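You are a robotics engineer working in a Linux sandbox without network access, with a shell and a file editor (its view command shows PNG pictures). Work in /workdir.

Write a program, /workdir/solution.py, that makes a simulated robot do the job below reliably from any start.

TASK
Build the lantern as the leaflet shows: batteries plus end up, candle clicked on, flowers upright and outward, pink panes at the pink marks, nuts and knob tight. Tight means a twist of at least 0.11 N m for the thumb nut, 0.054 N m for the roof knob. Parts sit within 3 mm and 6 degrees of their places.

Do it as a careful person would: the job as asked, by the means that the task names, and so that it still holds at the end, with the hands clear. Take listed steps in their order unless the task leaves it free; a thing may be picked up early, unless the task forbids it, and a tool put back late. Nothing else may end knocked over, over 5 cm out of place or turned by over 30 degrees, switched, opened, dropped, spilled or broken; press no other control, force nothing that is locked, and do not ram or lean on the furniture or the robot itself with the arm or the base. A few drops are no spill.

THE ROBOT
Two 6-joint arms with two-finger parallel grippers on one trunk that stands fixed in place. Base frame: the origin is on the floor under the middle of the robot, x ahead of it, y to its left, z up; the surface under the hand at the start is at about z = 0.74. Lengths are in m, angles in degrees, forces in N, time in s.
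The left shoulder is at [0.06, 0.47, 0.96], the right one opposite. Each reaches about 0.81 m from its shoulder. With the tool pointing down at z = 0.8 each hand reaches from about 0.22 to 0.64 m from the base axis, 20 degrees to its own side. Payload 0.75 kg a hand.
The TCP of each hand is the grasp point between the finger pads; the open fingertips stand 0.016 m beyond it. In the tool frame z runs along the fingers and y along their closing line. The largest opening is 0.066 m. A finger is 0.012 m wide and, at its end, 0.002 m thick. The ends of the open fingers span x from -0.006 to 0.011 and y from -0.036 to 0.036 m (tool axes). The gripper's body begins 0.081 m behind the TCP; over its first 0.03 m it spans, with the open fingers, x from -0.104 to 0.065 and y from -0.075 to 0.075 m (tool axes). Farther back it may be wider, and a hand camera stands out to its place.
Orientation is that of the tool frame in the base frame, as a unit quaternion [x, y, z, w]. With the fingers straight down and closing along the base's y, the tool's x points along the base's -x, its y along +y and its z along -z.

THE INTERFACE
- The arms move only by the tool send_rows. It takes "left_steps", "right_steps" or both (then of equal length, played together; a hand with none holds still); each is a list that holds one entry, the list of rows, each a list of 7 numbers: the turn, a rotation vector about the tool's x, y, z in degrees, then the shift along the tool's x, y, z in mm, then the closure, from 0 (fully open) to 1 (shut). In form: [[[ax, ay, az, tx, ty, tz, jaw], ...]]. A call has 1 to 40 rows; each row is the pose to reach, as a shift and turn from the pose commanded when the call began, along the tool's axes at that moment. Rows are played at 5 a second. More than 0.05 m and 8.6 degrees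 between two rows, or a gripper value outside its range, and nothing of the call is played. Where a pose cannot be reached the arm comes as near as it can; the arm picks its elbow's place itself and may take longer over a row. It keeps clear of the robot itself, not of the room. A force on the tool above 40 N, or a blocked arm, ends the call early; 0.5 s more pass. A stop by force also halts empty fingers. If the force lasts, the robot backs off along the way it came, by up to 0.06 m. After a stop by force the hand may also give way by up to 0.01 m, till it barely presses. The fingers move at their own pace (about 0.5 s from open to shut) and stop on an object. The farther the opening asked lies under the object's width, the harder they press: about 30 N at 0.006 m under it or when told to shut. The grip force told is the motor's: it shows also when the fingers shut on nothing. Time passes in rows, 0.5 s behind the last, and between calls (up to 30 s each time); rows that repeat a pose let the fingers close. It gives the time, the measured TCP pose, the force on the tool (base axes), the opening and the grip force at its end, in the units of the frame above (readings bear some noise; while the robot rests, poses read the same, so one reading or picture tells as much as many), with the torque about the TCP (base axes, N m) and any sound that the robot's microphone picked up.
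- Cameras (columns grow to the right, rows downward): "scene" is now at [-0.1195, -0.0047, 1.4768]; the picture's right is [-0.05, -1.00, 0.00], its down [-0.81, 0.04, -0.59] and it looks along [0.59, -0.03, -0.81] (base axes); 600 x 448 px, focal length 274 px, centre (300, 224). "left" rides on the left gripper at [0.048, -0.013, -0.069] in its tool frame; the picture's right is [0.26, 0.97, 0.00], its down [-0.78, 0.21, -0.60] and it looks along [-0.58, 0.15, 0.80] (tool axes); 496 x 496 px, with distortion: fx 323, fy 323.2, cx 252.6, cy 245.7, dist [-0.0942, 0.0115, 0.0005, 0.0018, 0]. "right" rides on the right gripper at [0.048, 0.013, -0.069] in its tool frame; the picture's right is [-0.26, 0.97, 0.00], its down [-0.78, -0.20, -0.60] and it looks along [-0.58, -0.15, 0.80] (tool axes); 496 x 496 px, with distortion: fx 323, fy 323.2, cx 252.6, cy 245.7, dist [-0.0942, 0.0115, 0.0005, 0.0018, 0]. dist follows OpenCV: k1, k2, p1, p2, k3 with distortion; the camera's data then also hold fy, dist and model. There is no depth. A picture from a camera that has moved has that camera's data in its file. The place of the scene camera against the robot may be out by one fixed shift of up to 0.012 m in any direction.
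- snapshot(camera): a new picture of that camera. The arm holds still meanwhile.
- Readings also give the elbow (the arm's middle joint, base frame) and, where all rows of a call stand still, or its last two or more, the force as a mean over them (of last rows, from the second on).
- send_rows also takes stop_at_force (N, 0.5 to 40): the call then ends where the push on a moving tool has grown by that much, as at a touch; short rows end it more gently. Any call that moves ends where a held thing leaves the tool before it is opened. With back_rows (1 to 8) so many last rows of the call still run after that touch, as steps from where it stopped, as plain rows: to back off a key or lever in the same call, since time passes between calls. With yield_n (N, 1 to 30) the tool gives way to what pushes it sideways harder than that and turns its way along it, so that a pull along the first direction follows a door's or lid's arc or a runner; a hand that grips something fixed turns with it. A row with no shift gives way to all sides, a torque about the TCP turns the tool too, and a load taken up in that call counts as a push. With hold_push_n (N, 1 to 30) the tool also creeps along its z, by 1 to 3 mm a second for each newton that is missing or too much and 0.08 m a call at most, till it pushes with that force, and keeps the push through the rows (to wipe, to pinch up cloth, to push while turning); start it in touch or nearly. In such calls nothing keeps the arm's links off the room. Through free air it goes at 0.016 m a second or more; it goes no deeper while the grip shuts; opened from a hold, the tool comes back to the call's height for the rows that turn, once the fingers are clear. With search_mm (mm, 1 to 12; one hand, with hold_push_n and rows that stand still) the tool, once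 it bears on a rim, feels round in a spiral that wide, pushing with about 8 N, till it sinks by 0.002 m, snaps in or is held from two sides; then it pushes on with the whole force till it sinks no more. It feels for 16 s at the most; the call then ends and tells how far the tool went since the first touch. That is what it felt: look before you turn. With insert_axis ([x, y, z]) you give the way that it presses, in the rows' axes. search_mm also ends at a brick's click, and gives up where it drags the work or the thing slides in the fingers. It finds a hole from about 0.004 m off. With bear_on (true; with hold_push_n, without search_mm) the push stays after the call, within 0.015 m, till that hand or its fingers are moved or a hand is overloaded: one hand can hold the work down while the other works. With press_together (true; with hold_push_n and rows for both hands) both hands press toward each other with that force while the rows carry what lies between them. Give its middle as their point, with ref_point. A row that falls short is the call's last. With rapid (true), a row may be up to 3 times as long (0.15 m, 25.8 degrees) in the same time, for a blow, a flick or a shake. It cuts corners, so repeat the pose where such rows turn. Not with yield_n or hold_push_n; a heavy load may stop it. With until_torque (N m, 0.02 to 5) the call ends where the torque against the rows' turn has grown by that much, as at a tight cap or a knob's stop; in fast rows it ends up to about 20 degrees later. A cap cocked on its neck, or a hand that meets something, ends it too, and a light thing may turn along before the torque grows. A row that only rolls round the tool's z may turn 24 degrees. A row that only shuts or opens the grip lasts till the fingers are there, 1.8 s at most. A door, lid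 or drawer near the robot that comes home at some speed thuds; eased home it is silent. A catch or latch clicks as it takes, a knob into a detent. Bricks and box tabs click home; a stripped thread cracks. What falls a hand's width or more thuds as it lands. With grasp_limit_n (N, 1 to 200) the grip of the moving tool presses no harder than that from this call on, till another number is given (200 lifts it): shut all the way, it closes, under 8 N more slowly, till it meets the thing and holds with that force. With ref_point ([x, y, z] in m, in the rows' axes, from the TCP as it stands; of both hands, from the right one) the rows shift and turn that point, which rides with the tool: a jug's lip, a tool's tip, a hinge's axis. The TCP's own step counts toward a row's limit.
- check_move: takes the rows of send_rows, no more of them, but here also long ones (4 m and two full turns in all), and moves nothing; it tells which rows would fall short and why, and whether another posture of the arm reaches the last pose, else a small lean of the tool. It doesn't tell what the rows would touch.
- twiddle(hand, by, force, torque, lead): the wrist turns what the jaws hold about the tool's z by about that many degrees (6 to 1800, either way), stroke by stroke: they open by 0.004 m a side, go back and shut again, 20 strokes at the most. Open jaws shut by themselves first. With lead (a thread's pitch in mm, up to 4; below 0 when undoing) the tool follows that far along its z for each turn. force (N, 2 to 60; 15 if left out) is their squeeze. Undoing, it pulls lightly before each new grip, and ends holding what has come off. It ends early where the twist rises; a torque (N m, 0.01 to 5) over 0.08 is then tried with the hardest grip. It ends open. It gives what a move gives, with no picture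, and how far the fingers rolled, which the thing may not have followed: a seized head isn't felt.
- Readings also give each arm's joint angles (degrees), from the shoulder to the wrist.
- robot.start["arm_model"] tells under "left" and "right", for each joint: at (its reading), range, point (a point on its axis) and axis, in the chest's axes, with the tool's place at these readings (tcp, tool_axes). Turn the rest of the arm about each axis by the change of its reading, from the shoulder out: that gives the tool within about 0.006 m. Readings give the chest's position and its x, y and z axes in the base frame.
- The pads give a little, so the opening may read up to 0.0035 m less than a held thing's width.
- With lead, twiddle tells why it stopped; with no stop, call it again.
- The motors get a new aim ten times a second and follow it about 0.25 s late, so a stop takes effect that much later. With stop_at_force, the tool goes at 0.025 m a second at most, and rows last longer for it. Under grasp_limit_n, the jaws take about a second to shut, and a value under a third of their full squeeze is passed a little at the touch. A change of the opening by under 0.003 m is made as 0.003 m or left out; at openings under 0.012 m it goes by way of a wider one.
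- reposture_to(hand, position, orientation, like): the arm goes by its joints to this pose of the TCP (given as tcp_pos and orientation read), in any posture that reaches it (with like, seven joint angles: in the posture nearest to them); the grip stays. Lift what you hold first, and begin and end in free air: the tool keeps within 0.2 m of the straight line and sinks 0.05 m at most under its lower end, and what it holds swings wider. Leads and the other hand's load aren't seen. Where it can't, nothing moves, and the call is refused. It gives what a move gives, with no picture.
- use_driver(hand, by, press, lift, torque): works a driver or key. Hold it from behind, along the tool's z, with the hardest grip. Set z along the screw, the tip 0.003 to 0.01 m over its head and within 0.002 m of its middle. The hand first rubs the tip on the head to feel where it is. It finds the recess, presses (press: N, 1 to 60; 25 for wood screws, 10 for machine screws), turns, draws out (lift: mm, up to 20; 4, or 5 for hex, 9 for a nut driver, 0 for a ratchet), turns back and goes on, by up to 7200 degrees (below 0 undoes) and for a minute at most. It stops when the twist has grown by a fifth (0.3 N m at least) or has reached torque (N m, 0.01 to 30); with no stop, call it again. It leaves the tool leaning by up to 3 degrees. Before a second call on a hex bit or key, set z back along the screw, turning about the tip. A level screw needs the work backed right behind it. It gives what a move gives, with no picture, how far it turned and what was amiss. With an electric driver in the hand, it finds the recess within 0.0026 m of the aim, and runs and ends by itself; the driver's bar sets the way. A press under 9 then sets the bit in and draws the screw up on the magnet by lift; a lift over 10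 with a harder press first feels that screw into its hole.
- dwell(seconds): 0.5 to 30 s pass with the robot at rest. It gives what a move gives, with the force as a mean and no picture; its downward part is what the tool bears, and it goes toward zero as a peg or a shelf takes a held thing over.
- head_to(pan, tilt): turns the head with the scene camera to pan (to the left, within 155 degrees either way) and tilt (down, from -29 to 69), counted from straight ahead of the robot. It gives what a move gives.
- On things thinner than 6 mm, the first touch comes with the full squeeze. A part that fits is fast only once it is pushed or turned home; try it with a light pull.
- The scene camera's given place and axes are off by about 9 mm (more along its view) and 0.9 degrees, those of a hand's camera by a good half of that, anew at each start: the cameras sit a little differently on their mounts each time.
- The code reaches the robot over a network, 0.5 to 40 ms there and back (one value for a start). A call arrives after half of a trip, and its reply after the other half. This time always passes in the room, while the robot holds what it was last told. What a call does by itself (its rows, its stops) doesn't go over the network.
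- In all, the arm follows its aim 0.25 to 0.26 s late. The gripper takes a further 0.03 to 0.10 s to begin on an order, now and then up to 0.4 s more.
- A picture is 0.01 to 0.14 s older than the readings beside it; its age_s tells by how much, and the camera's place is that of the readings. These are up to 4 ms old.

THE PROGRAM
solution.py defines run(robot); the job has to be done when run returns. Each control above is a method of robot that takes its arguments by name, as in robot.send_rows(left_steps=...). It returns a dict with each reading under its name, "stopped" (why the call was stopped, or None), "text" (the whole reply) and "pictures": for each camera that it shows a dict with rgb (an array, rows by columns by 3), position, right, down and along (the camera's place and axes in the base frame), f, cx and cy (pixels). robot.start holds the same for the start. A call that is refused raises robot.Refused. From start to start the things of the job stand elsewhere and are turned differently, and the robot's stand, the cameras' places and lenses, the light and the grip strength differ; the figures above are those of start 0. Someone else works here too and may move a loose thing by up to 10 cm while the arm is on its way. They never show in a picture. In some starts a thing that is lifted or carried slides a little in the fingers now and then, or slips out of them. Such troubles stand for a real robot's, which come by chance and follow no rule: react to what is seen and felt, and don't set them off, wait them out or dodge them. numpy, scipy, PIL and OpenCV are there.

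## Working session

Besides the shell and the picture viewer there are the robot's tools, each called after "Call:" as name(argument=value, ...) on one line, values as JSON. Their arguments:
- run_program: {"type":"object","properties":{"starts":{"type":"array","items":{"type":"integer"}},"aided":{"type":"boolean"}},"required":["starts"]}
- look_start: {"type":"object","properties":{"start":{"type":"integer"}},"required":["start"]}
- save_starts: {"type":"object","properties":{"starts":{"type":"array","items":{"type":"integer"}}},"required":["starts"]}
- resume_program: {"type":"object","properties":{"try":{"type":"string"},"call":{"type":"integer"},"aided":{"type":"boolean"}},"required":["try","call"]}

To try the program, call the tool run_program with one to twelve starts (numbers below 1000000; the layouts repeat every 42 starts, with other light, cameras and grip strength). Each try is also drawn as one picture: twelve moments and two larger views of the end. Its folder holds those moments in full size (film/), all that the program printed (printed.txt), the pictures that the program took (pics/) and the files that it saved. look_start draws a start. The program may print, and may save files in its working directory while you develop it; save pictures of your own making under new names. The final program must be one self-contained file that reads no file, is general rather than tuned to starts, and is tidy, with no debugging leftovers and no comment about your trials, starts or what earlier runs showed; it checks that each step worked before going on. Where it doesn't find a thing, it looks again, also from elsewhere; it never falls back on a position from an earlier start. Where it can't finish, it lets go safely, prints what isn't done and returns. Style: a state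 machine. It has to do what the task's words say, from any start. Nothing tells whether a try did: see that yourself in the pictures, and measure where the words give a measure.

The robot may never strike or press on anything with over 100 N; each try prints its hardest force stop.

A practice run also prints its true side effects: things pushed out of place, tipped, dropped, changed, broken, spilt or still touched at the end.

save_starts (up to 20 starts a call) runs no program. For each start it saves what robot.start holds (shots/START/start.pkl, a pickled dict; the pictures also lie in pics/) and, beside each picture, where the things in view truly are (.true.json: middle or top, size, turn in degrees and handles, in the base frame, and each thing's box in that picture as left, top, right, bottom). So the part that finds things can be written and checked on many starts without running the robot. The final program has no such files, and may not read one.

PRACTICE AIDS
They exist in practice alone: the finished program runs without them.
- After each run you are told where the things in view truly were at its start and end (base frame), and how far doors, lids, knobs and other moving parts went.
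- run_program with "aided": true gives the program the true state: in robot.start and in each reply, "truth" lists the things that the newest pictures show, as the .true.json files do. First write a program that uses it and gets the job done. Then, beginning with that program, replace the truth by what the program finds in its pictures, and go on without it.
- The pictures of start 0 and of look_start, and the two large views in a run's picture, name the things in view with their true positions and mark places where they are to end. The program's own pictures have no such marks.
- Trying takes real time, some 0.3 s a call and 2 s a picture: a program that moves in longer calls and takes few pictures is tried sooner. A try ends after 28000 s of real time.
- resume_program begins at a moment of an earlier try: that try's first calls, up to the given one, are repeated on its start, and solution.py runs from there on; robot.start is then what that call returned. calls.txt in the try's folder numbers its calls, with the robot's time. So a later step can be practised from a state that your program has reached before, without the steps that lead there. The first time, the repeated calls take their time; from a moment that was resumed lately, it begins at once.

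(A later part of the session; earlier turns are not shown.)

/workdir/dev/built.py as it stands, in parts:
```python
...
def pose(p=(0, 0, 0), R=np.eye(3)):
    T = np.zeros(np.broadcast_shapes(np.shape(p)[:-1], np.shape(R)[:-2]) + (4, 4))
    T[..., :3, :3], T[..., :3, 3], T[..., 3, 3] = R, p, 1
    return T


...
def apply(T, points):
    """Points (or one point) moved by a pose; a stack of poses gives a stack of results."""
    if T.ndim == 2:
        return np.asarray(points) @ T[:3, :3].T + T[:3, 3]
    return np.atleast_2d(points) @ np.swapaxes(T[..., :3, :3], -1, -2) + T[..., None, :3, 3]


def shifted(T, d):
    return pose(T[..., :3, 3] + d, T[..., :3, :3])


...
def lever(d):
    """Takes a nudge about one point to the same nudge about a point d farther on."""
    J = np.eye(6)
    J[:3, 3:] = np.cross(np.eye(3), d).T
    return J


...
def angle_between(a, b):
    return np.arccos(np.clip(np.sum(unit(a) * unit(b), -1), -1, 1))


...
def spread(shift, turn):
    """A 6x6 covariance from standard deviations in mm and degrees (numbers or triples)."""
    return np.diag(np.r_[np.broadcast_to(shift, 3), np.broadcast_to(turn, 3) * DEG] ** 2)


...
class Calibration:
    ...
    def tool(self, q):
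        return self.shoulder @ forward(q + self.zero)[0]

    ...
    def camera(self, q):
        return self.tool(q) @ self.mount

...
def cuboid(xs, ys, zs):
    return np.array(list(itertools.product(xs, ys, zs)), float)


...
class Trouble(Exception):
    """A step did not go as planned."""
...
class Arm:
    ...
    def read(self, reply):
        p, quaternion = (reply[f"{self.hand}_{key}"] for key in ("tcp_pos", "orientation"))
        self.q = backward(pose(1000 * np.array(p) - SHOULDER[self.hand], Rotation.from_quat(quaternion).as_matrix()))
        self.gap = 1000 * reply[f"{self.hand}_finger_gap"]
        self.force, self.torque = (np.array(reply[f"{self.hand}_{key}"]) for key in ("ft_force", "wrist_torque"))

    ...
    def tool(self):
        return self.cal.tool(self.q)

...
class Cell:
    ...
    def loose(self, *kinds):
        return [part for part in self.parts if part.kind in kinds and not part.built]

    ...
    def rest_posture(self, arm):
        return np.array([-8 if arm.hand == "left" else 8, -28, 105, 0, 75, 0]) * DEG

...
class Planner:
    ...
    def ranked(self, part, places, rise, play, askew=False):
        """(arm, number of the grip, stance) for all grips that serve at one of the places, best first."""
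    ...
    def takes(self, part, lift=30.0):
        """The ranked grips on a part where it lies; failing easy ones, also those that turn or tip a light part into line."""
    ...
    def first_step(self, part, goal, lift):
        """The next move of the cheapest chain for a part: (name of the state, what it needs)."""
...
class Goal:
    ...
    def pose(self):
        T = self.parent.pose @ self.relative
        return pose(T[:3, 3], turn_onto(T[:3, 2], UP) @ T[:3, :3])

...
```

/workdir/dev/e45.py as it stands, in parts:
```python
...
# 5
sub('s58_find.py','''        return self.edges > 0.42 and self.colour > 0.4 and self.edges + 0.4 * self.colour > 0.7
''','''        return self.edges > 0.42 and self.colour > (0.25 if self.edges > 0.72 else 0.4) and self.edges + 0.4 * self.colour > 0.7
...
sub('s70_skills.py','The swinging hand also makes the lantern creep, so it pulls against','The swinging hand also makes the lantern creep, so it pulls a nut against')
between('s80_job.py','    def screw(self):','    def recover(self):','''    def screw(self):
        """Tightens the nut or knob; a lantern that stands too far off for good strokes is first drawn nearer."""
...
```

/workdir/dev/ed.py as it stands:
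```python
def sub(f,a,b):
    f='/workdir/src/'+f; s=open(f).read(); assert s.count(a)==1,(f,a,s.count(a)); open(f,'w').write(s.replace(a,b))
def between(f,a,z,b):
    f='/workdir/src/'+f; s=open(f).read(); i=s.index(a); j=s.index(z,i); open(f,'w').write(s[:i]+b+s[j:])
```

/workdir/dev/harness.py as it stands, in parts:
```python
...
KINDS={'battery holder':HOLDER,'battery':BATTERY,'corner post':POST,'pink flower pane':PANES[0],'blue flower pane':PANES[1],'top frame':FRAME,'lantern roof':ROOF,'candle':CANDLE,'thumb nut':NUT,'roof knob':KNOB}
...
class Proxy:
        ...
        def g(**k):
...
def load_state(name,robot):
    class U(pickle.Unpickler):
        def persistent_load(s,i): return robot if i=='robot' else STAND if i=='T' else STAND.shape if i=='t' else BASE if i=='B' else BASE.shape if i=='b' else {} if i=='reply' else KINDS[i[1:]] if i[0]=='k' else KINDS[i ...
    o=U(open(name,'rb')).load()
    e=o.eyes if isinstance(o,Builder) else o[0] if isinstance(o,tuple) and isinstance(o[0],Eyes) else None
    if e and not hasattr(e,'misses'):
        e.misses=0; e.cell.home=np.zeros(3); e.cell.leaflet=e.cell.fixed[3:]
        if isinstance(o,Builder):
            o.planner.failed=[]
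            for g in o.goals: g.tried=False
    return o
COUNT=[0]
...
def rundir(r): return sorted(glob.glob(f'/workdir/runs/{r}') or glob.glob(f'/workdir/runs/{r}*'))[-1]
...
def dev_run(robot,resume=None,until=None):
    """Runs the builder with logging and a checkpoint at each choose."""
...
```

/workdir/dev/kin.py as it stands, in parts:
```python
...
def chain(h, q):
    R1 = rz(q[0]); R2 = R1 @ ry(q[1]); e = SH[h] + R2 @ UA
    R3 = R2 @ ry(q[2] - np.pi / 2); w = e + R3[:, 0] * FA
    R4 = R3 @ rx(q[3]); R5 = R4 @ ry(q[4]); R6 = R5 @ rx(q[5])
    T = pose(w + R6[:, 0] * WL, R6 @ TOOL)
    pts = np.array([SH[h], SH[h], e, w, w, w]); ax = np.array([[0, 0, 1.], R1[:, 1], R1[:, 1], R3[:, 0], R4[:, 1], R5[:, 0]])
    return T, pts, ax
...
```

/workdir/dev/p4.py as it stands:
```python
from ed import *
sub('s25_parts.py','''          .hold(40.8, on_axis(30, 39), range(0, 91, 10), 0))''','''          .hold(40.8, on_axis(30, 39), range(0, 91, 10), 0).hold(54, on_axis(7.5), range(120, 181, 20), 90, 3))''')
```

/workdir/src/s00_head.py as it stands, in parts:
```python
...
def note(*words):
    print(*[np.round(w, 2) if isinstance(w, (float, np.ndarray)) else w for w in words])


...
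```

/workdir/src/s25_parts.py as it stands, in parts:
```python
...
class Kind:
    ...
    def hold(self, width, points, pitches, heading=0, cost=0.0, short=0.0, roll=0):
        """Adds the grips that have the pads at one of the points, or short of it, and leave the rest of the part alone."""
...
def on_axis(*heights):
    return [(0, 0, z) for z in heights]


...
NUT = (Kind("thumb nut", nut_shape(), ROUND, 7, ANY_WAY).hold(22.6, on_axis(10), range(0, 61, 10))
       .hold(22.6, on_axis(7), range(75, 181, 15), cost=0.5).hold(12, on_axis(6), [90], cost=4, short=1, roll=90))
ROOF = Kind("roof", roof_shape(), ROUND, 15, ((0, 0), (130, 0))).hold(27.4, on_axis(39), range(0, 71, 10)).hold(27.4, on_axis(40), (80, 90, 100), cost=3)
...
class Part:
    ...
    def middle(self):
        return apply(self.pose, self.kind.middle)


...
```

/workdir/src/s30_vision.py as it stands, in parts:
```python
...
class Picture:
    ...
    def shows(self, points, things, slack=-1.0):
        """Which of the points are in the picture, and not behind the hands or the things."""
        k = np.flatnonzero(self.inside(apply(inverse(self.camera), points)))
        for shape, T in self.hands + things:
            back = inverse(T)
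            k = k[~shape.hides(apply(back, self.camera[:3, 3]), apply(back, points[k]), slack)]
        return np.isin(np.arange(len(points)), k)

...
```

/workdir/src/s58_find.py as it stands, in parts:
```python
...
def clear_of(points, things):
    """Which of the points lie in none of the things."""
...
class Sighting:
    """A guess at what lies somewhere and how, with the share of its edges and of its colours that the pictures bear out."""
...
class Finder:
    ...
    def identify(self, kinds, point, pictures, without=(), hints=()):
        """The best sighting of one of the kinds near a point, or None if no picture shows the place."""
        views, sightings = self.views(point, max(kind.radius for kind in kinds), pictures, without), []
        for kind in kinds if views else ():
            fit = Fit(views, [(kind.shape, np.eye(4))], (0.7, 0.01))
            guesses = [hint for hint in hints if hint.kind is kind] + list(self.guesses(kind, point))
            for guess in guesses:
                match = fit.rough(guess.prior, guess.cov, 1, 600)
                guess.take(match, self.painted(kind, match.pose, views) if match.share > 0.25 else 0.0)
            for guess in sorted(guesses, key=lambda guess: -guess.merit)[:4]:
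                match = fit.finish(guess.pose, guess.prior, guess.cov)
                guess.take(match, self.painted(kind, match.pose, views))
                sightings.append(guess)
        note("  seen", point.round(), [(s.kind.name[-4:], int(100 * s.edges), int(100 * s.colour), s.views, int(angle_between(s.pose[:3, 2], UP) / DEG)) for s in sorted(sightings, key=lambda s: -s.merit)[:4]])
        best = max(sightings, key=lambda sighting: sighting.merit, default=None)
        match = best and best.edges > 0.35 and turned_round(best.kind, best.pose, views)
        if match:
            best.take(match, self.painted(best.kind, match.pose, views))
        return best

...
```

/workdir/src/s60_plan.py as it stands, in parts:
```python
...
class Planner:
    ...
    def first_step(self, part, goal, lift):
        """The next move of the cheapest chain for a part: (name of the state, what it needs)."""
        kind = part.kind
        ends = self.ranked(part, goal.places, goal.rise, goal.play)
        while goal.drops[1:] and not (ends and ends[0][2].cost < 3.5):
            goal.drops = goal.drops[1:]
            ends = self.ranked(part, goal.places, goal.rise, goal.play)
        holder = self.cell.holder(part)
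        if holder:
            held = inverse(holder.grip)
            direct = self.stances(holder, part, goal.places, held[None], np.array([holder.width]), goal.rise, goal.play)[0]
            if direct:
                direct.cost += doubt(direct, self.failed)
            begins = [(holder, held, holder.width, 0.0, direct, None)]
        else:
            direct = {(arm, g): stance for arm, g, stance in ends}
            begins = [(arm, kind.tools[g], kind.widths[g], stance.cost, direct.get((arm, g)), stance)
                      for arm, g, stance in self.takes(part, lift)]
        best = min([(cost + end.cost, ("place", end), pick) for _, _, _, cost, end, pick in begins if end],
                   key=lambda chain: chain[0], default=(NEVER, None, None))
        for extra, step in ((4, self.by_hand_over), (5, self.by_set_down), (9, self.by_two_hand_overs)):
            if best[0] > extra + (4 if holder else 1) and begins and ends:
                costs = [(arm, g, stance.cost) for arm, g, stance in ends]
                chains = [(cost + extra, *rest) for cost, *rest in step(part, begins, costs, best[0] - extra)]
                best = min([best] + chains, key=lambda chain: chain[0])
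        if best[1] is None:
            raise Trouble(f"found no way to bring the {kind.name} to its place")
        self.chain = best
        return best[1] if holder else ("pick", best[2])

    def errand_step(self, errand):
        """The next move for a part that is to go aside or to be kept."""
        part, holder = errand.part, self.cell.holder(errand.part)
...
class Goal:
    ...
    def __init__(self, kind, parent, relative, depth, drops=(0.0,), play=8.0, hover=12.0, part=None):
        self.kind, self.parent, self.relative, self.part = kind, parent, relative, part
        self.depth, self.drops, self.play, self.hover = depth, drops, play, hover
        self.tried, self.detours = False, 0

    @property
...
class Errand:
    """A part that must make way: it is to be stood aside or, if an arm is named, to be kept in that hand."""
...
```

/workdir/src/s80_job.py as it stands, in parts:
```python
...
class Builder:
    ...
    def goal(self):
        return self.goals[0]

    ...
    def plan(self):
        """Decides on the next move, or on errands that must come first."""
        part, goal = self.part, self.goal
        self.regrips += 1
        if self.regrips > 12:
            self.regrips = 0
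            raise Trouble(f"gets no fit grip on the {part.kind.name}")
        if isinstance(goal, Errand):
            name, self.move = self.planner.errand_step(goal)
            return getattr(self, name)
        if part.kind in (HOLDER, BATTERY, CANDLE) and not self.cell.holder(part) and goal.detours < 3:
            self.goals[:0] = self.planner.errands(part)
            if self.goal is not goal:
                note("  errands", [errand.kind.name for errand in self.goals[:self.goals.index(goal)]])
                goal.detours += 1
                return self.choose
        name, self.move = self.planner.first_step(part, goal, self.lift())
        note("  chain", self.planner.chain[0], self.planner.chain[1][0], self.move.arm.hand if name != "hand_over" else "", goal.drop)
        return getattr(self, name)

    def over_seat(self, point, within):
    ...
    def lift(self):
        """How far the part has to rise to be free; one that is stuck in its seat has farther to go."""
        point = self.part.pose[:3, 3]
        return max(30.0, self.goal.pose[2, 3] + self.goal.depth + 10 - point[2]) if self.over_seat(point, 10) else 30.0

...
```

```bash
cd /workdir/dev; cat > t_k10.py <<'E'
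from harness import *
data=pickle.load(open('/workdir/v/brass2.pkl','rb'))
rng=np.random.default_rng(0)
for tag,run,z,name,T,ps in data:
    if tag!='inspect' or not (T[2,2]<0.8 or (run,z) in(('046_start195',1308),('045_start145',1760),('045_start145',2047)) or rng.random()<0.06): continue
    b=load_state(f'{rundir(run)}/ck{z}.pkl',None)
    kind=b.part.kind; point=b.part.middle
    print(run,z,name,T[2,2].round(2))
    J=lever(T[:3,3]-point)
    s=b.finder.identify((NUT,KNOB),point,ps,[b.part],[Sighting(kind,T,J@spread(2,4)@J.T,0.04)])
    if s: print('       ->',s.kind.name,s.pose[:3,3],'agree',(s.pose[:3,2]@T[:3,2]).round(2),round(s.merit,2),s.likely)
E
time python t_k10.py 2>&1 | cut -c1-170
cat > t_k11.py <<'E'
from harness import *
for run,ck in (('046_start195',1344),('046_start200',1486)):
    b=load_state(f'{rundir(run)}/ck{ck}.pkl',None)
    p=b.part; p.built=False; p.pose=p.pose@END_OVER_END[NUT]
    for a in b.cell.arms: a.q=a.aim=b.cell.rest_posture(a)
    t=time.time(); name,move=b.planner.first_step(p,b.goal,b.lift()); print(name,move.arm.hand,b.planner.chain[0],b.planner.chain[1][0],move.tool[:3,2],move.tool[:3,3]-b.goal.pose[:3,3],b.lift(),time.time()-t)
E
python t_k11.py
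```

```text
044_start101 1693 thumb nut 1.0
  seen [-217. -264.   -4.] [(' nut', 70, 92, 2, 0), (' nut', 70, 92, 2, 0), (' nut', 70, 92, 2, 0), (' nut', 36, 82, 1, 90)]
  ends 0.95 0.03
       -> thumb nut [-216.87 -264.12  -10.97] agree 1.0 1.08 True
044_start101 1936 thumb nut 1.0
  seen [-137. -320.    7.] [(' nut', 81, 72, 2, 0), (' nut', 81, 72, 2, 0), ('knob', 35, 78, 1, 0), (' nut', 39, 59, 1, 179)]
  ends 0.82 0.09
       -> thumb nut [-137.42 -319.65   -0.01] agree 1.0 1.1 True
044_start110 914 thumb nut 1.0
  seen [-127. -169.    7.] [(' nut', 78, 97, 2, 0), (' nut', 78, 97, 2, 0), ('knob', 33, 92, 0, 0), (' nut', 35, 87, 1, 179)]
  ends 0.96 0.03
       -> thumb nut [-126.99 -169.17   -0.07] agree 1.0 1.18 True
044_start110 1282 thumb nut 1.0
  seen [-231. -264.   -4.] [(' nut', 74, 100, 2, 0), (' nut', 75, 99, 2, 0), (' nut', 39, 99, 1, 179), ('knob', 36, 96, 1, 0)]
  ends 0.91 0.08
       -> thumb nut [-230.74 -263.86  -10.85] agree 1.0 1.15 True
044_start119 641 thumb nut 1.0
  seen [-177. -242.    7.] [(' nut', 81, 56, 2, 0), (' nut', 81, 56, 2, 0), (' nut', 38, 66, 1, 179), ('knob', 31, 61, 0, 0)]
  ends 0.98 0.08
       -> thumb nut [-176.67 -241.56   -0.12] agree 1.0 1.04 True
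044_start86 1833 thumb nut -0.01
  seen [-220. -301.    0.] [(' nut', 61, 97, 2, 90), (' nut', 61, 97, 2, 90), (' nut', 61, 97, 2, 90), (' nut', 61, 97, 2, 90)]
  ends 0.66 0.16
       -> thumb nut [-213.17 -300.93    0.21] agree 1.0 0.98 True
044_start96 1687 roof knob 1.0
  seen [ -24. -413.   -2.] [('knob', 54, 98, 2, 0), ('knob', 55, 98, 2, 2), (' nut', 28, 100, 0, 0), (' nut', 22, 98, 0, 90)]
  ends 0.0 0.09
       -> roof knob [ -24.44 -413.53  -10.65] agree 1.0 0.94 True
044_start98 1734 thumb nut -1.0
  seen [-230. -160.   -6.] [(' nut', 66, 97, 2, 179), (' nut', 66, 97, 2, 179), (' nut', 52, 100, 2, 0), (' nut', 25, 90, 0, 90)]
  ends 0.35 0.06
       -> thumb nut [-229.82 -159.66    0.89] agree 1.0 1.04 True
045_start126 993 thumb nut 1.0
  seen [-199.  -51.    7.] [(' nut', 80, 100, 2, 0), (' nut', 80, 100, 2, 0), (' nut', 80, 100, 2, 0), (' nut', 39, 93, 1, 179)]
  ends 0.99 0.04
       -> thumb nut [-199.06  -51.15   -0.14] agree 1.0 1.21 True
045_start143 1015 thumb nut 1.0
  seen [-199. -217.    7.] [(' nut', 79, 87, 2, 0), (' nut', 79, 87, 2, 0), (' nut', 79, 87, 2, 0), (' nut', 36, 82, 1, 179)]
  ends 0.94 0.09
       -> thumb nut [-199.14 -217.48    0.03] agree 1.0 1.14 True
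045_start144 1708 thumb nut -0.0
  seen [-218. -293.    0.] [(' nut', 51, 93, 2, 90), (' nut', 51, 93, 2, 90), (' nut', 50, 93, 2, 90), (' nut', 42, 90, 1, 90)]
  ends 0.42 0.16
       -> thumb nut [-210.68 -292.43    0.3 ] agree 1.0 0.86 True
045_start145 1760 roof knob 1.0
  seen [-106. -424.    0.] [('knob', 60, 94, 2, 179), ('knob', 62, 65, 2, 2), ('knob', 61, 55, 2, 1), ('knob', 34, 59, 1, 90)]
  ends 0.52 0.0
       -> roof knob [-105.5  -424.14    6.83] agree -1.0 0.96 True
045_start145 2047 roof knob 1.0
  seen [-177.  102.   12.] [('knob', 65, 100, 2, 179), ('knob', 63, 70, 2, 0), ('knob', 50, 54, 1, 0), (' nut', 26, 93, 0, 0)]
  ends 0.6 0.0
       -> roof knob [-177.21  101.93   18.2 ] agree -1.0 1.03 True
045_start146 1567 roof knob 1.0
  seen [-109. -335.    9.] [('knob', 59, 97, 2, 0), ('knob', 61, 97, 2, 2), (' nut', 31, 98, 1, 0), (' nut', 21, 95, 0, 89)]
  ends 0.0 0.09
       -> roof knob [-109.31 -335.01    0.02] agree 1.0 0.99 True
045_start161 1230 thumb nut 1.0
  seen [-155. -311.    7.] [(' nut', 81, 100, 2, 0), (' nut', 81, 100, 2, 0), ('knob', 34, 91, 1, 1), (' nut', 34, 88, 1, 179)]
  ends 0.88 0.09
       -> thumb nut [-155.48 -310.7    -0.01] agree 1.0 1.21 True
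045_start161 1640 roof knob 0.9
  seen [ -40. -405.    1.] [('knob', 58, 97, 2, 27), ('knob', 58, 97, 2, 26), ('knob', 58, 98, 2, 26), ('knob', 38, 97, 2, 35)]
  ends 0.0 0.07
       -> roof knob [ -40.9  -400.71   -7.78] agree 1.0 0.95 True
046_start187 1908 roof knob -1.0
  seen [-105. -424.   -2.] [('knob', 60, 100, 2, 179), ('knob', 60, 100, 2, 179), ('knob', 55, 63, 2, 0), (' nut', 21, 99, 0, 179)]
  ends 0.57 0.0
       -> roof knob [-105.15 -424.13    6.79] agree 1.0 0.98 True
046_start193 1533 roof knob -1.0
  seen [ -90. -428.   -2.] [('knob', 68, 100, 2, 179), ('knob', 68, 99, 2, 179), ('knob', 63, 55, 2, 0), (' nut', 22, 100, 0, 89)]
  ends 0.64 0.0
       -> roof knob [ -90.25 -427.92    7.19] agree 1.0 1.06 True
046_start195 1062 thumb nut 1.0
  seen [-154. -251.    7.] [(' nut', 85, 100, 2, 0), (' nut', 85, 100, 2, 0), ('knob', 34, 93, 1, 0), (' nut', 36, 88, 1, 179)]
  ends 0.86 0.09
       -> thumb nut [-154.43 -250.63    0.12] agree 1.0 1.25 True
046_start195 1308 thumb nut 1.0
  seen [ -58. -152.    4.] [(' nut', 75, 97, 2, 0), (' nut', 70, 96, 2, 179), (' nut', 55, 86, 2, 0), ('knob', 22, 86, 0, 0)]
  ends 0.24 0.48
       -> thumb nut [ -58.31 -152.02   11.45] agree -1.0 1.06 True
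046_start196 1385 thumb nut -1.0
  seen [-231. -267.   -6.] [(' nut', 62, 97, 2, 179), (' nut', 62, 97, 2, 179), (' nut', 48, 86, 2, 0), (' nut', 27, 77, 0, 90)]
  ends 0.38 0.09
       -> thumb nut [-231.11 -267.45    0.79] agree 1.0 0.99 True
046_start196 1406 thumb nut -1.0
  seen [-233. -269.   -6.] [(' nut', 61, 81, 2, 179), (' nut', 61, 81, 2, 179), (' nut', 48, 84, 1, 0), ('knob', 17, 76, 0, 0)]
  ends 0.32 0.01
       -> thumb nut [-232.66 -268.78    0.89] agree 1.0 0.92 True
046_start196 1622 roof knob 1.0
  seen [ -61. -388.    9.] [('knob', 58, 97, 2, 0), ('knob', 61, 97, 2, 2), ('knob', 58, 97, 2, 5), ('knob', 37, 96, 1, 39)]
  ends 0.0 0.08
       -> roof knob [ -61.27 -388.49    0.1 ] agree 1.0 0.98 True
046_start200 1451 thumb nut 0.0
  seen [-217. -277.    0.] []
046_start202 1061 thumb nut 1.0
  seen [-155. -249.    7.] [(' nut', 81, 98, 2, 0), (' nut', 81, 98, 2, 0), (' nut', 41, 95, 1, 179), ('knob', 32, 91, 0, 0)]
  ends 0.97 0.05
       -> thumb nut [-155.4  -249.32   -0.21] agree 1.0 1.21 True
046_start204 1592 thumb nut -0.0
  seen [-219. -333.    0.] [(' nut', 54, 100, 2, 89), (' nut', 54, 99, 2, 89), (' nut', 53, 100, 2, 89), (' nut', 42, 99, 1, 90)]
  ends 0.36 0.24
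       -> thumb nut [-211.92 -333.51    0.18] agree 1.0 0.92 True
real	0m18.986s
user	0m35.260s
sys	0m0.766s
Traceback (most recent call last):
  File "/workdir/dev/t_k11.py", line 6, in <module>
    t=time.time(); name,move=b.planner.first_step(p,b.goal,b.lift()); print(name,move.arm.hand,b.planner.chain[0],b.planner.chain[1][0],move.tool[:3,2],move.tool[:3,3]-b.goal.pose[:3,3],b.lift(),time.time()-t)
                             ~~~~~~~~~~~~~~~~~~~~^^^^^^^^^^^^^^^^^^^
  File "/workdir/src/s60_plan.py", line 263, in first_step
    raise Trouble(f"found no way to bring the {kind.name} to its place")
s50_arm.Trouble: found no way to bring the thumb nut to its place
```

```bash
cd /workdir/dev; cat > t_k11.py <<'E'
from harness import *
data=pickle.load(open('/workdir/v/brass2.pkl','rb'))
for tag,run,z,name,T,ps in data:
    if (tag,run,z)==('inspect','046_start200',1451):
        b=load_state(f'{rundir(run)}/ck{z}.pkl',None)
        print([(p.kind.name,p.middle) for p in b.cell.parts if p.kind in (NUT,KNOB)],b.part.middle)
        point=b.part.middle; core = point + cuboid((-1, 0, 1), (-1, 0, 1), (0, 1)) * 0.4 * 14
        things=[t for t in b.cell.things([b.part]) if t is not b.cell.ground]
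        for p in ps: print(p.camera[:3,3],p.shows(core,[]).mean(),[p.shows(core,[t]).mean().round(1) for t in things])
for run,ck in (('046_start195',1344),('046_start200',1486)):
    b=load_state(f'{rundir(run)}/ck{ck}.pkl',None)
    p=b.part; p.built=False; p.pose=p.pose@END_OVER_END[NUT]
    for a in b.cell.arms: a.q=a.aim=b.cell.rest_posture(a)
    print(p.pose[:3,3],b.goal.pose[:3,3],len(b.planner.takes(p)))
    for dz in (0.5,1,1.5,2,3):
        P0=p.pose; p.pose=shifted(P0,dz*UP); tk=b.planner.takes(p); print(dz,len(tk),[(a.hand,g,round(s.cost,1),int(angle_between(s.tool[:3,2],-UP)/DEG)) for a,g,s in tk[:4]]); p.pose=P0
E
python t_k11.py
```

```text
[('thumb nut', array([ 27.9 ,  63.59, 148.56])), ('thumb nut', array([-215.83, -277.12,   -0.07])), ('thumb nut', array([-216.99, -277.13,    0.23])), ('thumb nut', array([ 27.89, -36.57, 148.76])), ('roof knob', array([ -79.61, -313.69,    8.91]))] [-216.99 -277.13    0.23]
[-204.95 -192.57  142.86] 1.0 [np.float64(1.0), np.float64(1.0), np.float64(1.0), np.float64(1.0), np.float64(1.0), np.float64(1.0), np.float64(1.0), np.float64(1.0), np.float64(1.0), np.float64(1.0), np.float64(1.0), np.float64(1.0), np.float64(1.0), np.float64(1.0), np.float64(1.0), np.float64(1.0), np.float64(1.0), np.float64(1.0), np.float64(0.2), np.float64(1.0), np.float64(1.0), np.float64(1.0)]
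[-162.6  -371.95  120.53] 1.0 [np.float64(1.0), np.float64(1.0), np.float64(1.0), np.float64(1.0), np.float64(1.0), np.float64(1.0), np.float64(1.0), np.float64(1.0), np.float64(1.0), np.float64(1.0), np.float64(1.0), np.float64(1.0), np.float64(1.0), np.float64(1.0), np.float64(1.0), np.float64(1.0), np.float64(1.0), np.float64(1.0), np.float64(0.0), np.float64(1.0), np.float64(1.0), np.float64(1.0)]
[-25.46  50.22 153.79] [-25.25  49.8  141.6 ] 0
0.5 0 []
1 0 []
1.5 0 []
2 2 [('left', 19, np.float64(3.2), 75), ('right', 19, np.float64(3.4), 74)]
3 12 [('left', 19, np.float64(2.5), 75), ('right', 19, np.float64(2.8), 74), ('right', 20, np.float64(3.2), 59), ('left', 18, np.float64(3.2), 75)]
[-72.41  62.94 153.89] [-72.32  62.18 141.6 ] 0
0.5 0 []
1 0 []
1.5 0 []
2 2 [('left', 19, np.float64(3.7), 74), ('right', 19, np.float64(5.7), 74)]
3 11 [('left', 19, np.float64(3.1), 74), ('left', 20, np.float64(3.1), 59), ('right', 20, np.float64(3.1), 59), ('left', 18, np.float64(3.1), 75)]
```

```bash
cd /workdir/dev; python - <<'E'
from ed import *
sub('s25_parts.py','''       .hold(22.6, on_axis(7), range(75, 181, 15), cost=0.5).hold(12, on_axis(6), [90], cost=4, short=1, roll=90))''','''       .hold(22.6, on_axis(7), range(75, 136, 15), cost=0.5).hold(22.6, on_axis(4), range(135, 181, 15), cost=0.5)
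       .hold(12, on_axis(6), [90], cost=4, short=1, roll=90))''')
sub('s58_find.py','''        for kind in kinds if views else ():
            fit =''','''        known = [(part.shape, part.pose) for part in self.cell.loose(*kinds) if part.pose is not None and part not in without]
        for kind in kinds if views else ():
            fit =''')
sub('s58_find.py','''                sightings.append(guess)
''','''                sightings += [guess] * int(clear_of(apply(guess.pose, kind.middle[None]), known)[0])
''')
E
python t_k11.py | tail -12; cat droptest.py
```

```text
[-25.46  50.22 153.79] [-25.25  49.8  141.6 ] 4
0.5 12 [('left', 25, np.float64(3.2), 45), ('left', 24, np.float64(3.2), 45), ('right', 24, np.float64(3.2), 44), ('right', 25, np.float64(3.2), 44)]
1 12 [('left', 25, np.float64(2.9), 45), ('left', 24, np.float64(2.9), 45), ('right', 24, np.float64(2.9), 44), ('right', 25, np.float64(2.9), 44)]
1.5 12 [('left', 25, np.float64(2.6), 45), ('left', 24, np.float64(2.6), 45), ('right', 24, np.float64(2.6), 44), ('right', 25, np.float64(2.6), 44)]
2 14 [('left', 25, np.float64(2.3), 45), ('left', 24, np.float64(2.3), 45), ('right', 24, np.float64(2.3), 44), ('right', 25, np.float64(2.3), 44)]
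3 20 [('left', 25, np.float64(1.9), 45), ('left', 24, np.float64(1.9), 45), ('right', 24, np.float64(1.9), 44), ('right', 25, np.float64(1.9), 44)]
[-72.41  62.94 153.89] [-72.32  62.18 141.6 ] 4
0.5 12 [('left', 24, np.float64(3.1), 44), ('right', 24, np.float64(3.1), 44), ('left', 27, np.float64(3.1), 30), ('right', 25, np.float64(3.1), 44)]
1 12 [('left', 24, np.float64(2.8), 44), ('right', 24, np.float64(2.8), 44), ('left', 27, np.float64(2.8), 30), ('right', 25, np.float64(2.8), 44)]
1.5 12 [('left', 24, np.float64(2.5), 44), ('right', 24, np.float64(2.5), 44), ('left', 27, np.float64(2.5), 30), ('right', 25, np.float64(2.5), 44)]
2 14 [('left', 24, np.float64(2.3), 44), ('right', 24, np.float64(2.3), 44), ('left', 27, np.float64(2.3), 30), ('right', 25, np.float64(2.3), 44)]
3 19 [('left', 24, np.float64(1.9), 44), ('right', 24, np.float64(1.9), 44), ('right', 25, np.float64(1.9), 44), ('left', 25, np.float64(1.9), 44)]
"""Plans for parts lying anyhow, anywhere, at their stage of the build."""
from plantest import *
import copy
rng=np.random.default_rng(int(sys.argv[1])); names=sys.argv[3:]
for it in range(int(sys.argv[2])):
    n=int(rng.integers(42)); b=layout(n); cell=b.cell; kind=KINDS[names[it%len(names)]]
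    skip=rng.integers(sum(g.kind is kind for g in b.goals))
    while b.goal.kind is not kind or skip:
        skip-=b.goal.kind is kind
        c=cell.loose(b.goal.kind); p=next((p for p in c if p.pose is not None),c[0]); p.pose,p.built=b.goal.pose,True; b.advance()
    part=next((p for p in cell.loose(kind) if p.pose is not None),None)
    if not part: continue
    things=[t for t in cell.things([part]) if t is not cell.ground]; c0=part.middle
    for _ in range(200):
        r=int(rng.integers(1,len(kind.rests))) if rng.random()<.75 else 0
        c=c0*(1,1,0)*rng.uniform(.6,1)+np.r_[rng.normal(0,35,2),0]
        T=pose(c,rot_z(rng.uniform(0,7))@kind.rests[r])@pose(-kind.middle); sk=apply(T,part.shape.skin); fl=b.finder.floor(sk)
        if np.ptp(fl)>0 or fl[0]>1 or c[0]<-235: continue
        T=shifted(T,(fl[0]-sk[:,2].min())*UP)
        if clearance(part.shape,T,things)[0]<.5: continue
        d=rot_z(rng.uniform(0,7))[:,0]; g=clearance(part.shape,shifted(T,np.arange(0,40,1.)[:,None]*d),things)
        touch=(g<.5).any()
        if touch: T=shifted(T,d*(np.argmax(g<.5)-1))
        break
    part.pose=T; b.goal.part=part; t=time.time(); goal=b.goal; out=[]
    while b.goals and goal in b.goals and len(out)<5: out+=simulate(b,1)
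    print(n,kind.name,'rest',r,'touch' if touch else '',apply(T,kind.middle).round(),' '.join(out),f'{time.time()-t:.0f}s',flush=True)
```

```bash
cd /workdir/dev; (timeout 500 python droptest.py 1 16 "thumb nut" > /tmp/d1.txt 2>&1 &) ; timeout 500 python droptest.py 2 16 "thumb nut" > /tmp/d2.txt 2>&1; sleep 20; cat /tmp/d1.txt /tmp/d2.txt | cut -c1-200; python - <<'E'
from harness import *
for run,ck in (('046_start195',1344),('046_start200',1486)):
    b=load_state(f'{rundir(run)}/ck{ck}.pkl',None)
    p=b.part; p.built=False; p.pose=p.pose@END_OVER_END[NUT]
    for a in b.cell.arms: a.q=a.aim=b.cell.rest_posture(a)
    t=time.time(); name,move=b.planner.first_step(p,b.goal,b.lift()); print(name,move.arm.hand,b.planner.chain[0],b.planner.chain[1][0],move.tool[:3,2],move.tool[:3,3]-b.goal.pose[:3,3],b.lift(),time.time()-t)
E
```

```text
leaflet 0.55 [200.24  12.73   0.14  -0.01  -0.2    0.06]
19 thumb nut rest 0  [-179. -134.    7.]  nut:1.8R 1s
leaflet 0.55 [214.08   6.95   0.18  -0.01  -0.17  -3.82]
10 thumb nut rest 1  [-149. -195.   11.]  nut:1.4R 1s
leaflet 0.57 [214.93 -15.    -0.07   0.02   0.17  12.12]
1 thumb nut rest 1  [-99. -90.  11.]  nut:2.7R 1s
leaflet 0.55 [193.9  -11.06  -0.22   0.03   0.19  -3.  ]
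20 thumb nut rest 1  [ -86. -198.   11.]  nut:1.4R 0s
leaflet 0.88 [232.28  19.49   0.09  -0.01  -0.03   9.03]
leaflet 0.73 [214.57  78.82   0.08   0.03  -0.25 -13.3 ]
38 thumb nut rest 1  [ -94. -152.   11.]  nut:2.1R 1s
leaflet 0.66 [226.49 -67.75   0.02  -0.03   0.13   7.78]
33 thumb nut rest 0  [-169. -158.    7.]  nut:1.8R 1s
leaflet 0.73 [209.36  -5.32  -0.23   0.04   0.4   13.59]
leaflet 0.61 [215.81  10.94  -0.16  -0.03   0.24   1.66]
leaflet 0.67 [192.26 -48.18   0.16   0.    -0.1   -2.22]
36 thumb nut rest 0  [-127.  -52.    7.]  nut:2.6R 0s
leaflet 0.78 [176.73  59.05  -0.12   0.04   0.27   6.96]
leaflet 0.67 [216.81  35.84   0.05   0.01  -0.01  -4.43]
41 thumb nut rest 0  [-138. -151.    7.]  nut:1.8R 0s
leaflet 0.69 [157.14 -32.19   0.     0.02   0.05  -2.4 ]
leaflet 0.84 [207.98  60.24  -0.56  -0.08   0.83  -2.02]
34 thumb nut rest 2  [-159. -209.    5.]  nut:12.0Rhp(4) 3s
leaflet 0.66 [178.    57.86  -0.18   0.04   0.26  -5.74]
leaflet 0.55 [200.24  12.73   0.14  -0.01  -0.2    0.06]
19 thumb nut rest 2  [-173. -128.    5.]  nut:8.7Rh 1s
leaflet 0.46 [192.73   6.81   0.02   0.01   0.07  11.55]
35 thumb nut rest 1  [ -74. -103.   11.]  nut:9.3Rh 2s
leaflet 0.84 [207.98  60.24  -0.56  -0.08   0.83  -2.02]
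leaflet 0.64 [219.05 -15.71   0.19   0.01  -0.16  -6.97]
11 thumb nut rest 2  [ -98. -101.    5.]  nut:8.9Rh 2s
leaflet 0.57 [188.21  13.66   0.16  -0.01  -0.14   4.57]
leaflet 0.67 [192.26 -48.18   0.16   0.    -0.1   -2.22]
leaflet 0.52 [198.34 -69.25  -0.11   0.02   0.23   9.29]
15 thumb nut rest 1  [-121. -131.   11.]  nut:1.5R 0s
leaflet 0.71 [228.17  38.75   0.17   0.01  -0.12  -1.98]
14 thumb nut rest 1  [-141.  -61.   11.]  nut:FAIL[-141.  -61.   11.]found no way to bring the thumb nut to its place 1s
leaflet 0.55 [193.9  -11.06  -0.22   0.03   0.19  -3.  ]
leaflet 0.59 [167.16  14.09   0.09  -0.02   0.06  -2.62]
24 thumb nut rest 2  [-226. -232.   -6.]  nut:9.1Rh 2s
leaflet 0.65 [209.57  20.64  -0.21   0.04   0.43  16.58]
21 thumb nut rest 2  [-131.  -70.    5.]  nut:8.9Rh 2s
leaflet 0.65 [209.57  20.64  -0.21   0.04   0.43  16.58]
21 thumb nut rest 2  [-138.  -64.    5.]  nut:8.9Rh 2s
leaflet 0.55 [200.24  12.73   0.14  -0.01  -0.2    0.06]
19 thumb nut rest 2  [-135. -113.    5.]  nut:8.7Rh 1s
leaflet 0.72 [200.83   8.85  -0.06  -0.01   0.13  -8.66]
4 thumb nut rest 0  [-152. -143.    7.]  nut:2.2R 1s
leaflet 0.8 [226.5    9.69   0.16   0.01  -0.14  -5.55]
leaflet 0.84 [207.98  60.24  -0.56  -0.08   0.83  -2.02]
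leaflet 0.73 [209.36  -5.32  -0.23   0.04   0.4   13.59]
pick left 12.07192165772468 hand_over [ 0.16 -0.2  -0.97] [ 0.25 -0.14 18.22] 30.0 2.1113150119781494
pick left 11.111223776193423 hand_over [ 0.16 -0.2  -0.97] [ 0.38  0.2  18.32] 30.0 1.7401092052459717
```

```bash
cd /workdir/dev; cat plantest.py | head -60; sed -e 's/part.pose=T; b.goal.part=part;/part.pose=T; b.goal.part=part\n    if n!=14: continue\n    save_state("\/workdir\/v\/f14.pkl",(b,part));/' droptest.py > /tmp/dt.py; cp /tmp/dt.py dt_tmp.py; timeout 500 python dt_tmp.py 2 5 "thumb nut" | tail -2
```

```text
from harness import *
import s80_job
def layout(n):
    st,T=shot(n); rb=Rb(); rb.start=st; rb.n=0; b=Builder(rb); cell=b.cell; kit=kit_of(T); sc=Picture(st['pictures']['scene']); find_kit(sc)
    cell.lay_out(pose(kit),find_leaflet(sc))
    for a in cell.arms: a.q=a.aim=cell.rest_posture(a)
    for t in T:
        k=KINDS[t['name']]; p=next((p for p in cell.lost() if p.kind is k),None)
        if p:
            p.pose=true_pose(t,kit); c=np.array(t['centre'])*1e3-kit
            if 3<t['tilt']<60:
                h=np.pi if c[0]<-195 else 0 if c[0]>125 else np.sign(c[1])*np.pi/2; R=rot_z(h)@rot_y(t['tilt']*DEG)@rot_z(-h)@p.pose[:3,:3]; p.pose=pose(c-R[:,2]*t['size'][2]*500,R)
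    return b
def hold(part,st):
    a=st.arm; a.partner.held=None if a.partner.held is part else a.partner.held
    a.held,a.width,a.gap,a.grip=part,st.width,st.width,inverse(st.tool)@st.part_pose
def simulate(b,last=99):
    cell=b.cell; out=[]; s80_job.note=lambda *a:None; state=b.choose; word=''; n=0
    while b.goals and n<last:
        t=time.time(); name=state.__name__
        try:
            if name=='choose':
                word=b.goal.kind.name[-4:]+':'
                if not b.candidates(): p=cell.loose(b.goal.kind)[0]; p.pose,p.built=b.goal.pose,True; b.advance(); continue
                state=state()
            elif name=='inspect': state=b.plan
            elif name=='plan':
                state=state()
                if state.__name__=='pick' and isinstance(b.goal,Goal): word+=f'{b.planner.chain[0]:.1f}'
            elif name=='pick': hold(b.part,b.move); word+=b.move.arm.hand[0].upper()+(f'({b.move.cost:.0f})' if b.move.cost>4 else ''); state=b.plan
            elif name=='hand_over': hold(b.part,b.move[1]); word+='h'; state=b.plan
            elif name=='set_down':
                b.part.pose=b.move.part_pose; b.move.arm.held=None; word+=f's{b.part.middle.round().astype(int).tolist()}'.replace(' ',''); b.goal.done=True; state=b.plan
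            elif name=='place':
                b.part.pose=b.goal.pose; b.part.built=b.goal.parent.kind is not STAND; b.move.arm.held=None; word+=(f'p({b.move.cost:.0f})' if b.move.cost>3.5 else '')+(f'd{b.goal.drop}' if b.goal.drop>24 else ''); state=b.advance
            elif name=='advance': out.append(word); n+=1; state=state()
        except Trouble as e:
            word+=f'FAIL{b.part.middle.round()}{e}'; out.append(word); n+=1
            for a in cell.arms: a.held=None
            if isinstance(b.goal,Goal): b.part.pose,b.part.built=b.goal.pose,True
            state=b.advance()
        if time.time()-t>6: word+=f'<{time.time()-t:.0f}s>'
    return out
if __name__=='__main__':
  for n in map(int,sys.argv[1:]):
    b=layout(n); t0=time.time(); out=simulate(b)
    print(n,' '.join(out),f'{time.time()-t0:.0f}s',flush=True)
leaflet 0.57 [188.21  13.66   0.16  -0.01  -0.14   4.57]
leaflet 0.67 [192.26 -48.18   0.16   0.    -0.1   -2.22]
```

```bash
cd /workdir/dev; timeout 500 python dt_tmp.py 2 16 "thumb nut" | grep -v leaflet; python - <<'E'
from plantest import *
b,part=load_state('/workdir/v/f14.pkl',None) if False else (None,None)
import pickle
class U(pickle.Unpickler):
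    def persistent_load(s,i): return None if i=='robot' else STAND if i=='T' else STAND.shape if i=='t' else BASE if i=='B' else BASE.shape if i=='b' else {} if i=='reply' else KINDS[i[1:]] if i[0]=='k' else KINDS[i[1:]].shape
b,part=U(open('/workdir/v/f14.pkl','rb')).load()
print(part.pose, b.cell.kit[:3,3], b.goal.pose[:3,3])
print([(p.kind.name,p.middle) for p in b.cell.loose(NUT,KNOB,ROOF) if p.pose is not None])
tk=b.planner.takes(part); print([(a.hand,g,round(s.cost,1)) for a,g,s in tk[:8]])
ends=b.planner.ranked(part,b.goal.places,b.goal.rise,b.goal.play); print([(a.hand,g,round(s.cost,1)) for a,g,s in ends[:18]])
E
```

```text
14 thumb nut rest 1  [-141.  -61.   11.]  nut:FAIL[-141.  -61.   11.]found no way to bring the thumb nut to its place 1s
[[   0.      0.09    1.   -148.36]
 [  -0.      1.     -0.09  -59.91]
 [  -1.      0.      0.     11.3 ]
 [   0.      0.      0.      1.  ]] [530. -50. 751.] [ 50.   50.  141.6]
[('thumb nut', array([-141.39,  -60.55,   11.3 ])), ('thumb nut', array([-197., -160.,    7.])), ('roof', array([-56. , 144. ,  14.5]))]
[('right', 32, np.float64(2.7)), ('right', 33, np.float64(2.7))]
[('left', 13, np.float64(0.6)), ('left', 11, np.float64(0.7)), ('left', 10, np.float64(0.8)), ('right', 13, np.float64(0.8)), ('left', 12, np.float64(0.9)), ('right', 10, np.float64(0.9)), ('right', 12, np.float64(1.0)), ('right', 11, np.float64(1.0)), ('left', 14, np.float64(1.1)), ('right', 9, np.float64(1.6)), ('left', 9, np.float64(1.6)), ('left', 15, np.float64(1.7)), ('right', 8, np.float64(1.8)), ('left', 8, np.float64(1.9)), ('left', 16, np.float64(2.7))]
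```

```bash
cd /workdir/dev; python - <<'E'
from ed import *
sub('s60_plan.py','''        if best[1] is None:
            raise Trouble(f"found no way to bring the {kind.name} to its place")
        self.chain = best
        return best[1] if holder else ("pick", best[2])
''','''        if best[1] is None:
            if begins and ends and kind.rests and not goal.cleared:
                return "clear", None
            raise Trouble(f"found no way to bring the {kind.name} to its place")
        self.chain = best
        return best[1] if holder else ("pick", best[2])
''')
sub('s60_plan.py','''        self.tried, self.detours = False, 0
''','''        self.tried, self.cleared, self.detours = False, False, 0
''')
sub('s80_job.py','''        note("  chain", self.planner.chain[0], self.planner.chain[1][0], self.move.arm.hand if name != "hand_over" else "", goal.drop)
        return getattr(self, name)
''','''        note("  chain", name != "clear" and (self.planner.chain[0], self.planner.chain[1][0], self.move.arm.hand if name != "hand_over" else "", goal.drop))
        return getattr(self, name)

    def clear(self):
        """A part that can be taken, but by no grip that leads on, is first put down in the open."""
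        self.goal.cleared = True
        self.goals.insert(0, Errand(self.part))
        return self.choose
''')
s=open('plantest.py').read()
s=s.replace("            elif name=='inspect': state=b.plan\n","            elif name=='inspect': state=b.plan\n            elif name=='clear': out.append('clear'); state=state()\n")
s=s.replace("if state.__name__=='pick' and isinstance(b.goal,Goal)","if state.__name__=='pick' and isinstance(b.goal,Goal)")
open('plantest.py','w').write(s)
s=open('harness.py').read()
s=s.replace("    return o\nCOUNT","    if isinstance(o,Builder):\n        for g in o.goals: g.cleared=getattr(g,'cleared',False)\n    return o\nCOUNT")
open('harness.py','w').write(s)
E
timeout 500 python dt_tmp.py 2 16 "thumb nut" | grep -v leaflet; rm dt_tmp.py; grep -n "def note" -B2 -A8 ../src/s00_head.py
```

```text
14 thumb nut rest 1  [-141.  -61.   11.] clear  nut:Rs[-175,100,11]  nut:2.5L 2s
147-# DEBUG
148-import time, sys
149:def note(*words):
150-    print(*[np.round(w, 2) if isinstance(w, (float, np.ndarray)) else w for w in words])
151-
152-
153-def show(x):
154-    return np.r_[x[:3], x[3:] / DEG]
```

```bash
cd /workdir; cat solution.py; cat > solution.py <<'E'
import sys; sys.path.insert(0,'/workdir/dev')
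from harness import *
def run(robot): dev_run(robot, resume=('046_start195',1334), until=16)
E
tail -5 runs/046_start195/calls.txt; sed -n 1330,1338p runs/046_start195/calls.txt; (cd dev; nohup python droptest.py 5 60 battery "roof knob" "lantern roof" "battery holder" candle "corner post" "thumb nut" > /tmp/d5.txt 2>&1 &)
```

```text
import sys; sys.path.insert(0, '/workdir/dev')
from harness import *
def run(robot):
    dev_run(robot, resume=None, until=None)
3447 4574.2 s send_rows
3448 4574.3 s check_move
3449 4578.8 s send_rows
3450 4578.9 s check_move
3451 4582.9 s send_rows
1330 2230.9 s send_rows
1331 2231.9 s send_rows
1332 2232.6 s send_rows
1333 2233.7 s send_rows
1334 2236.7 s send_rows
1335 2236.7 s snapshot
1336 2236.9 s snapshot
1337 2237.6 s check_move
1338 2241.3 s send_rows
```

Call:
resume_program(try="046_start195", call=1334)

```text
start 195: the program ran to its end; ended at 3005 s after 488 calls; force stops 0; side effects: none; picture: runs/047_start195/film.png
truly, at the start (base frame, m): battery holder middle [0.253, -0.098, 0.765], turned -76.0 degrees; battery middle [0.283, 0.198, 0.776], turned -81.0 degrees; battery middle [0.265, -0.2, 0.765], turned -172.0 degrees; corner post middle [0.545, 0.1, 0.811], turned -90.0 degrees; corner post middle [0.545, 0.16, 0.811], turned -90.0 degrees; corner post middle [0.545, 0.22, 0.811], turned -90.0 degrees; corner post middle [0.545, 0.28, 0.811], turned -90.0 degrees; pink flower pane middle [0.553, -0.23, 0.807], turned -90.0 degrees; blue flower pane middle [0.553, -0.36, 0.807], turned -90.0 degrees; pink flower pane middle [0.483, -0.23, 0.807], turned -90.0 degrees; blue flower pane middle [0.483, -0.36, 0.807], turned -90.0 degrees; top frame middle [0.39, 0.25, 0.768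], turned -90.0 degrees; lantern roof middle [0.436, 0.11, 0.778], turned -176.0 degrees; candle middle [0.403, -0.279, 0.778], turned 163.0 degrees; thumb nut middle [0.353, -0.168, 0.757], turned 62.0 degrees; thumb nut middle [0.276, -0.272, 0.757], turned 49.0 degrees
truly, at the end (base frame, m): corner post middle [0.438, -0.097, 0.827], turned 170.0 degrees; corner post middle [0.455, 0.002, 0.827], turned 169.0 degrees; corner post middle [0.554, -0.017, 0.827], turned 170.0 degrees; corner post middle [0.537, -0.115, 0.827], turned -100.0 degrees; pink flower pane middle [0.446, -0.047, 0.829], turned -100.0 degrees; blue flower pane middle [0.504, -0.008, 0.829], turned 170.0 degrees; pink flower pane middle [0.545, -0.066, 0.829], turned 80.0 degrees; blue flower pane middle [0.487, -0.106, 0.829], turned -10.0 degrees; top frame middle [0.496, -0.057, 0.89], turned -100.0 degrees; lantern roof middle [0.437, 0.11, 0.778], turned -176.0 degrees; thumb nut middle [0.554, -0.016, 0.899], turned 76.0 degrees; thumb nut middle [0.455, 0.001, 0.899], turned -129.0 degrees; thumb nut middle [0.536, -0.115, 0.899], turned -38.0 degrees; thumb nut middle [0.305, 0.055, 0.757], turned -105.0 degrees; roof knob middle [0.423, -0.424, 0.76], turned 113.0 degrees
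tered [-1.64 -1.21  0.84]
  in hand [0.78 0.74] [-0.56 -0.16  0.09  0.19  1.01 -0.14]  [15.47 -8.23 -9.71]
  hover miss [ 0.22 -0.02  2.1 ] [0. 0. 0.]
  entered [1.13 1.49 1.03]
  entered [-0.21 -0.31  1.17]
  entered [0.11 0.04 1.27]
  entered [-0.4  -0.79  1.14]
  in hand [0.75 0.67] [ 0.23  0.06 -0.24  0.06  1.05 -0.03]  [15.66 -8.2  -9.61]
  hover miss [-0.39 -0.09  1.38] [ 0.92 -0.62  0.  ]
  entered [2.13 0.6  1.16]
  entered [ 0.95 -1.4   1.6 ]
  entered [ 1.06 -1.1   1.61]
  entered [ 1.07 -1.    1.62]
  in hand [0.71 0.61] [ 0.06 -0.02 -0.17  0.04  1.19 -0.02]  [15.95 -7.96 -9.65]
  hover miss [-0.2  -0.44 -2.53] [-0.68  1.35  0.  ]
  entered [1.54 2.32 1.57]
  entered [-0.56 -0.38  1.63]
  entered [-0.22  0.98  1.47]
  entered [-0.88 -0.35  1.77]
Trouble: the thumb nut does not go in
[1763] recover thumb nut
  in hand [0.8] [-0.1  -0.09  0.    0.15  0.94 -0.12]  [15.66 -7.92 -9.68]
  ends 0.81 0.07
[1764] plan thumb nut
Trouble: gets no fit grip on the thumb nut
[1764] recover thumb nut
  in hand [0.79] [-0.13 -0.02  0.08  0.06  0.   -0.05]  [15.61 -7.94 -9.63]
  ends 0.8 0.09
[1765] plan thumb nut
  chain (np.float64(0.6283294976602949), 'place', 'right', 7)
[1765] place thumb nut
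  in hand [0.8  0.62] [ 2.52  0.09  2.87 -0.47 -1.    0.33]  [15.67 -7.87 -9.66]
  hover miss [ 0.16  0.09 -2.32] [0.16 1.66 0.  ]
  entered [1.61 3.53 1.13]
  entered [-1.5  -0.37  1.02]
  entered [-0.52  0.99  1.12]
  entered [-0.95 -0.45  1.1 ]
  in hand [0.8  0.64] [-0.31 -0.03 -0.17  0.11  0.97 -0.08]  [15.84 -7.62 -9.84]
  hover miss [ 0.19  0.37 -1.32] [ 1.76 -0.42  0.  ]
  entered [3.44 1.98 1.37]
  entered [ 0.72 -1.8   1.6 ]
  entered [2.09 0.4  1.44]
  entered [-1.66 -1.82  1.32]
  in hand [0.77 0.51] [ 0.03 -0.09  0.01 -0.08  1.17  0.04]  [15.66 -7.51 -9.84]
  hover miss [-0.54 -0.12 -0.96] [0. 0. 0.]
  entered [1.88 2.2  1.44]
  entered [-0.62 -0.47  1.34]
  entered [0.1  0.11 1.43]
  entered [-0.13 -0.47  1.39]
  in hand [0.81 0.63] [-0.09  0.2   0.31 -0.12  1.09  0.13]  [15.65 -7.5  -9.87]
  hover miss [ 0.61 -0.5  -1.13] [0. 0. 0.]
  entered [1.1  1.27 1.38]
  entered [ 0.42 -0.05  1.19]
  entered [-0.39 -0.67  1.33]
  entered [0.26 0.17 1.49]
Trouble: the thumb nut does not go in
[1806] give_up thumb nut
  in hand [0.74] [ 0.3  -0.28 -0.24  0.14  0.12 -0.16]  [ 15.47  -7.1  -10.  ]
  hover miss [-1.55  0.99  1.79] [-0.52  1.54  0.  ]
[1820] finish thumb nut
Not done: thumb nut, thumb nut, roof, roof knob
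calls 1822 time 1221 cpu 90 MB 207 goals left 4
```

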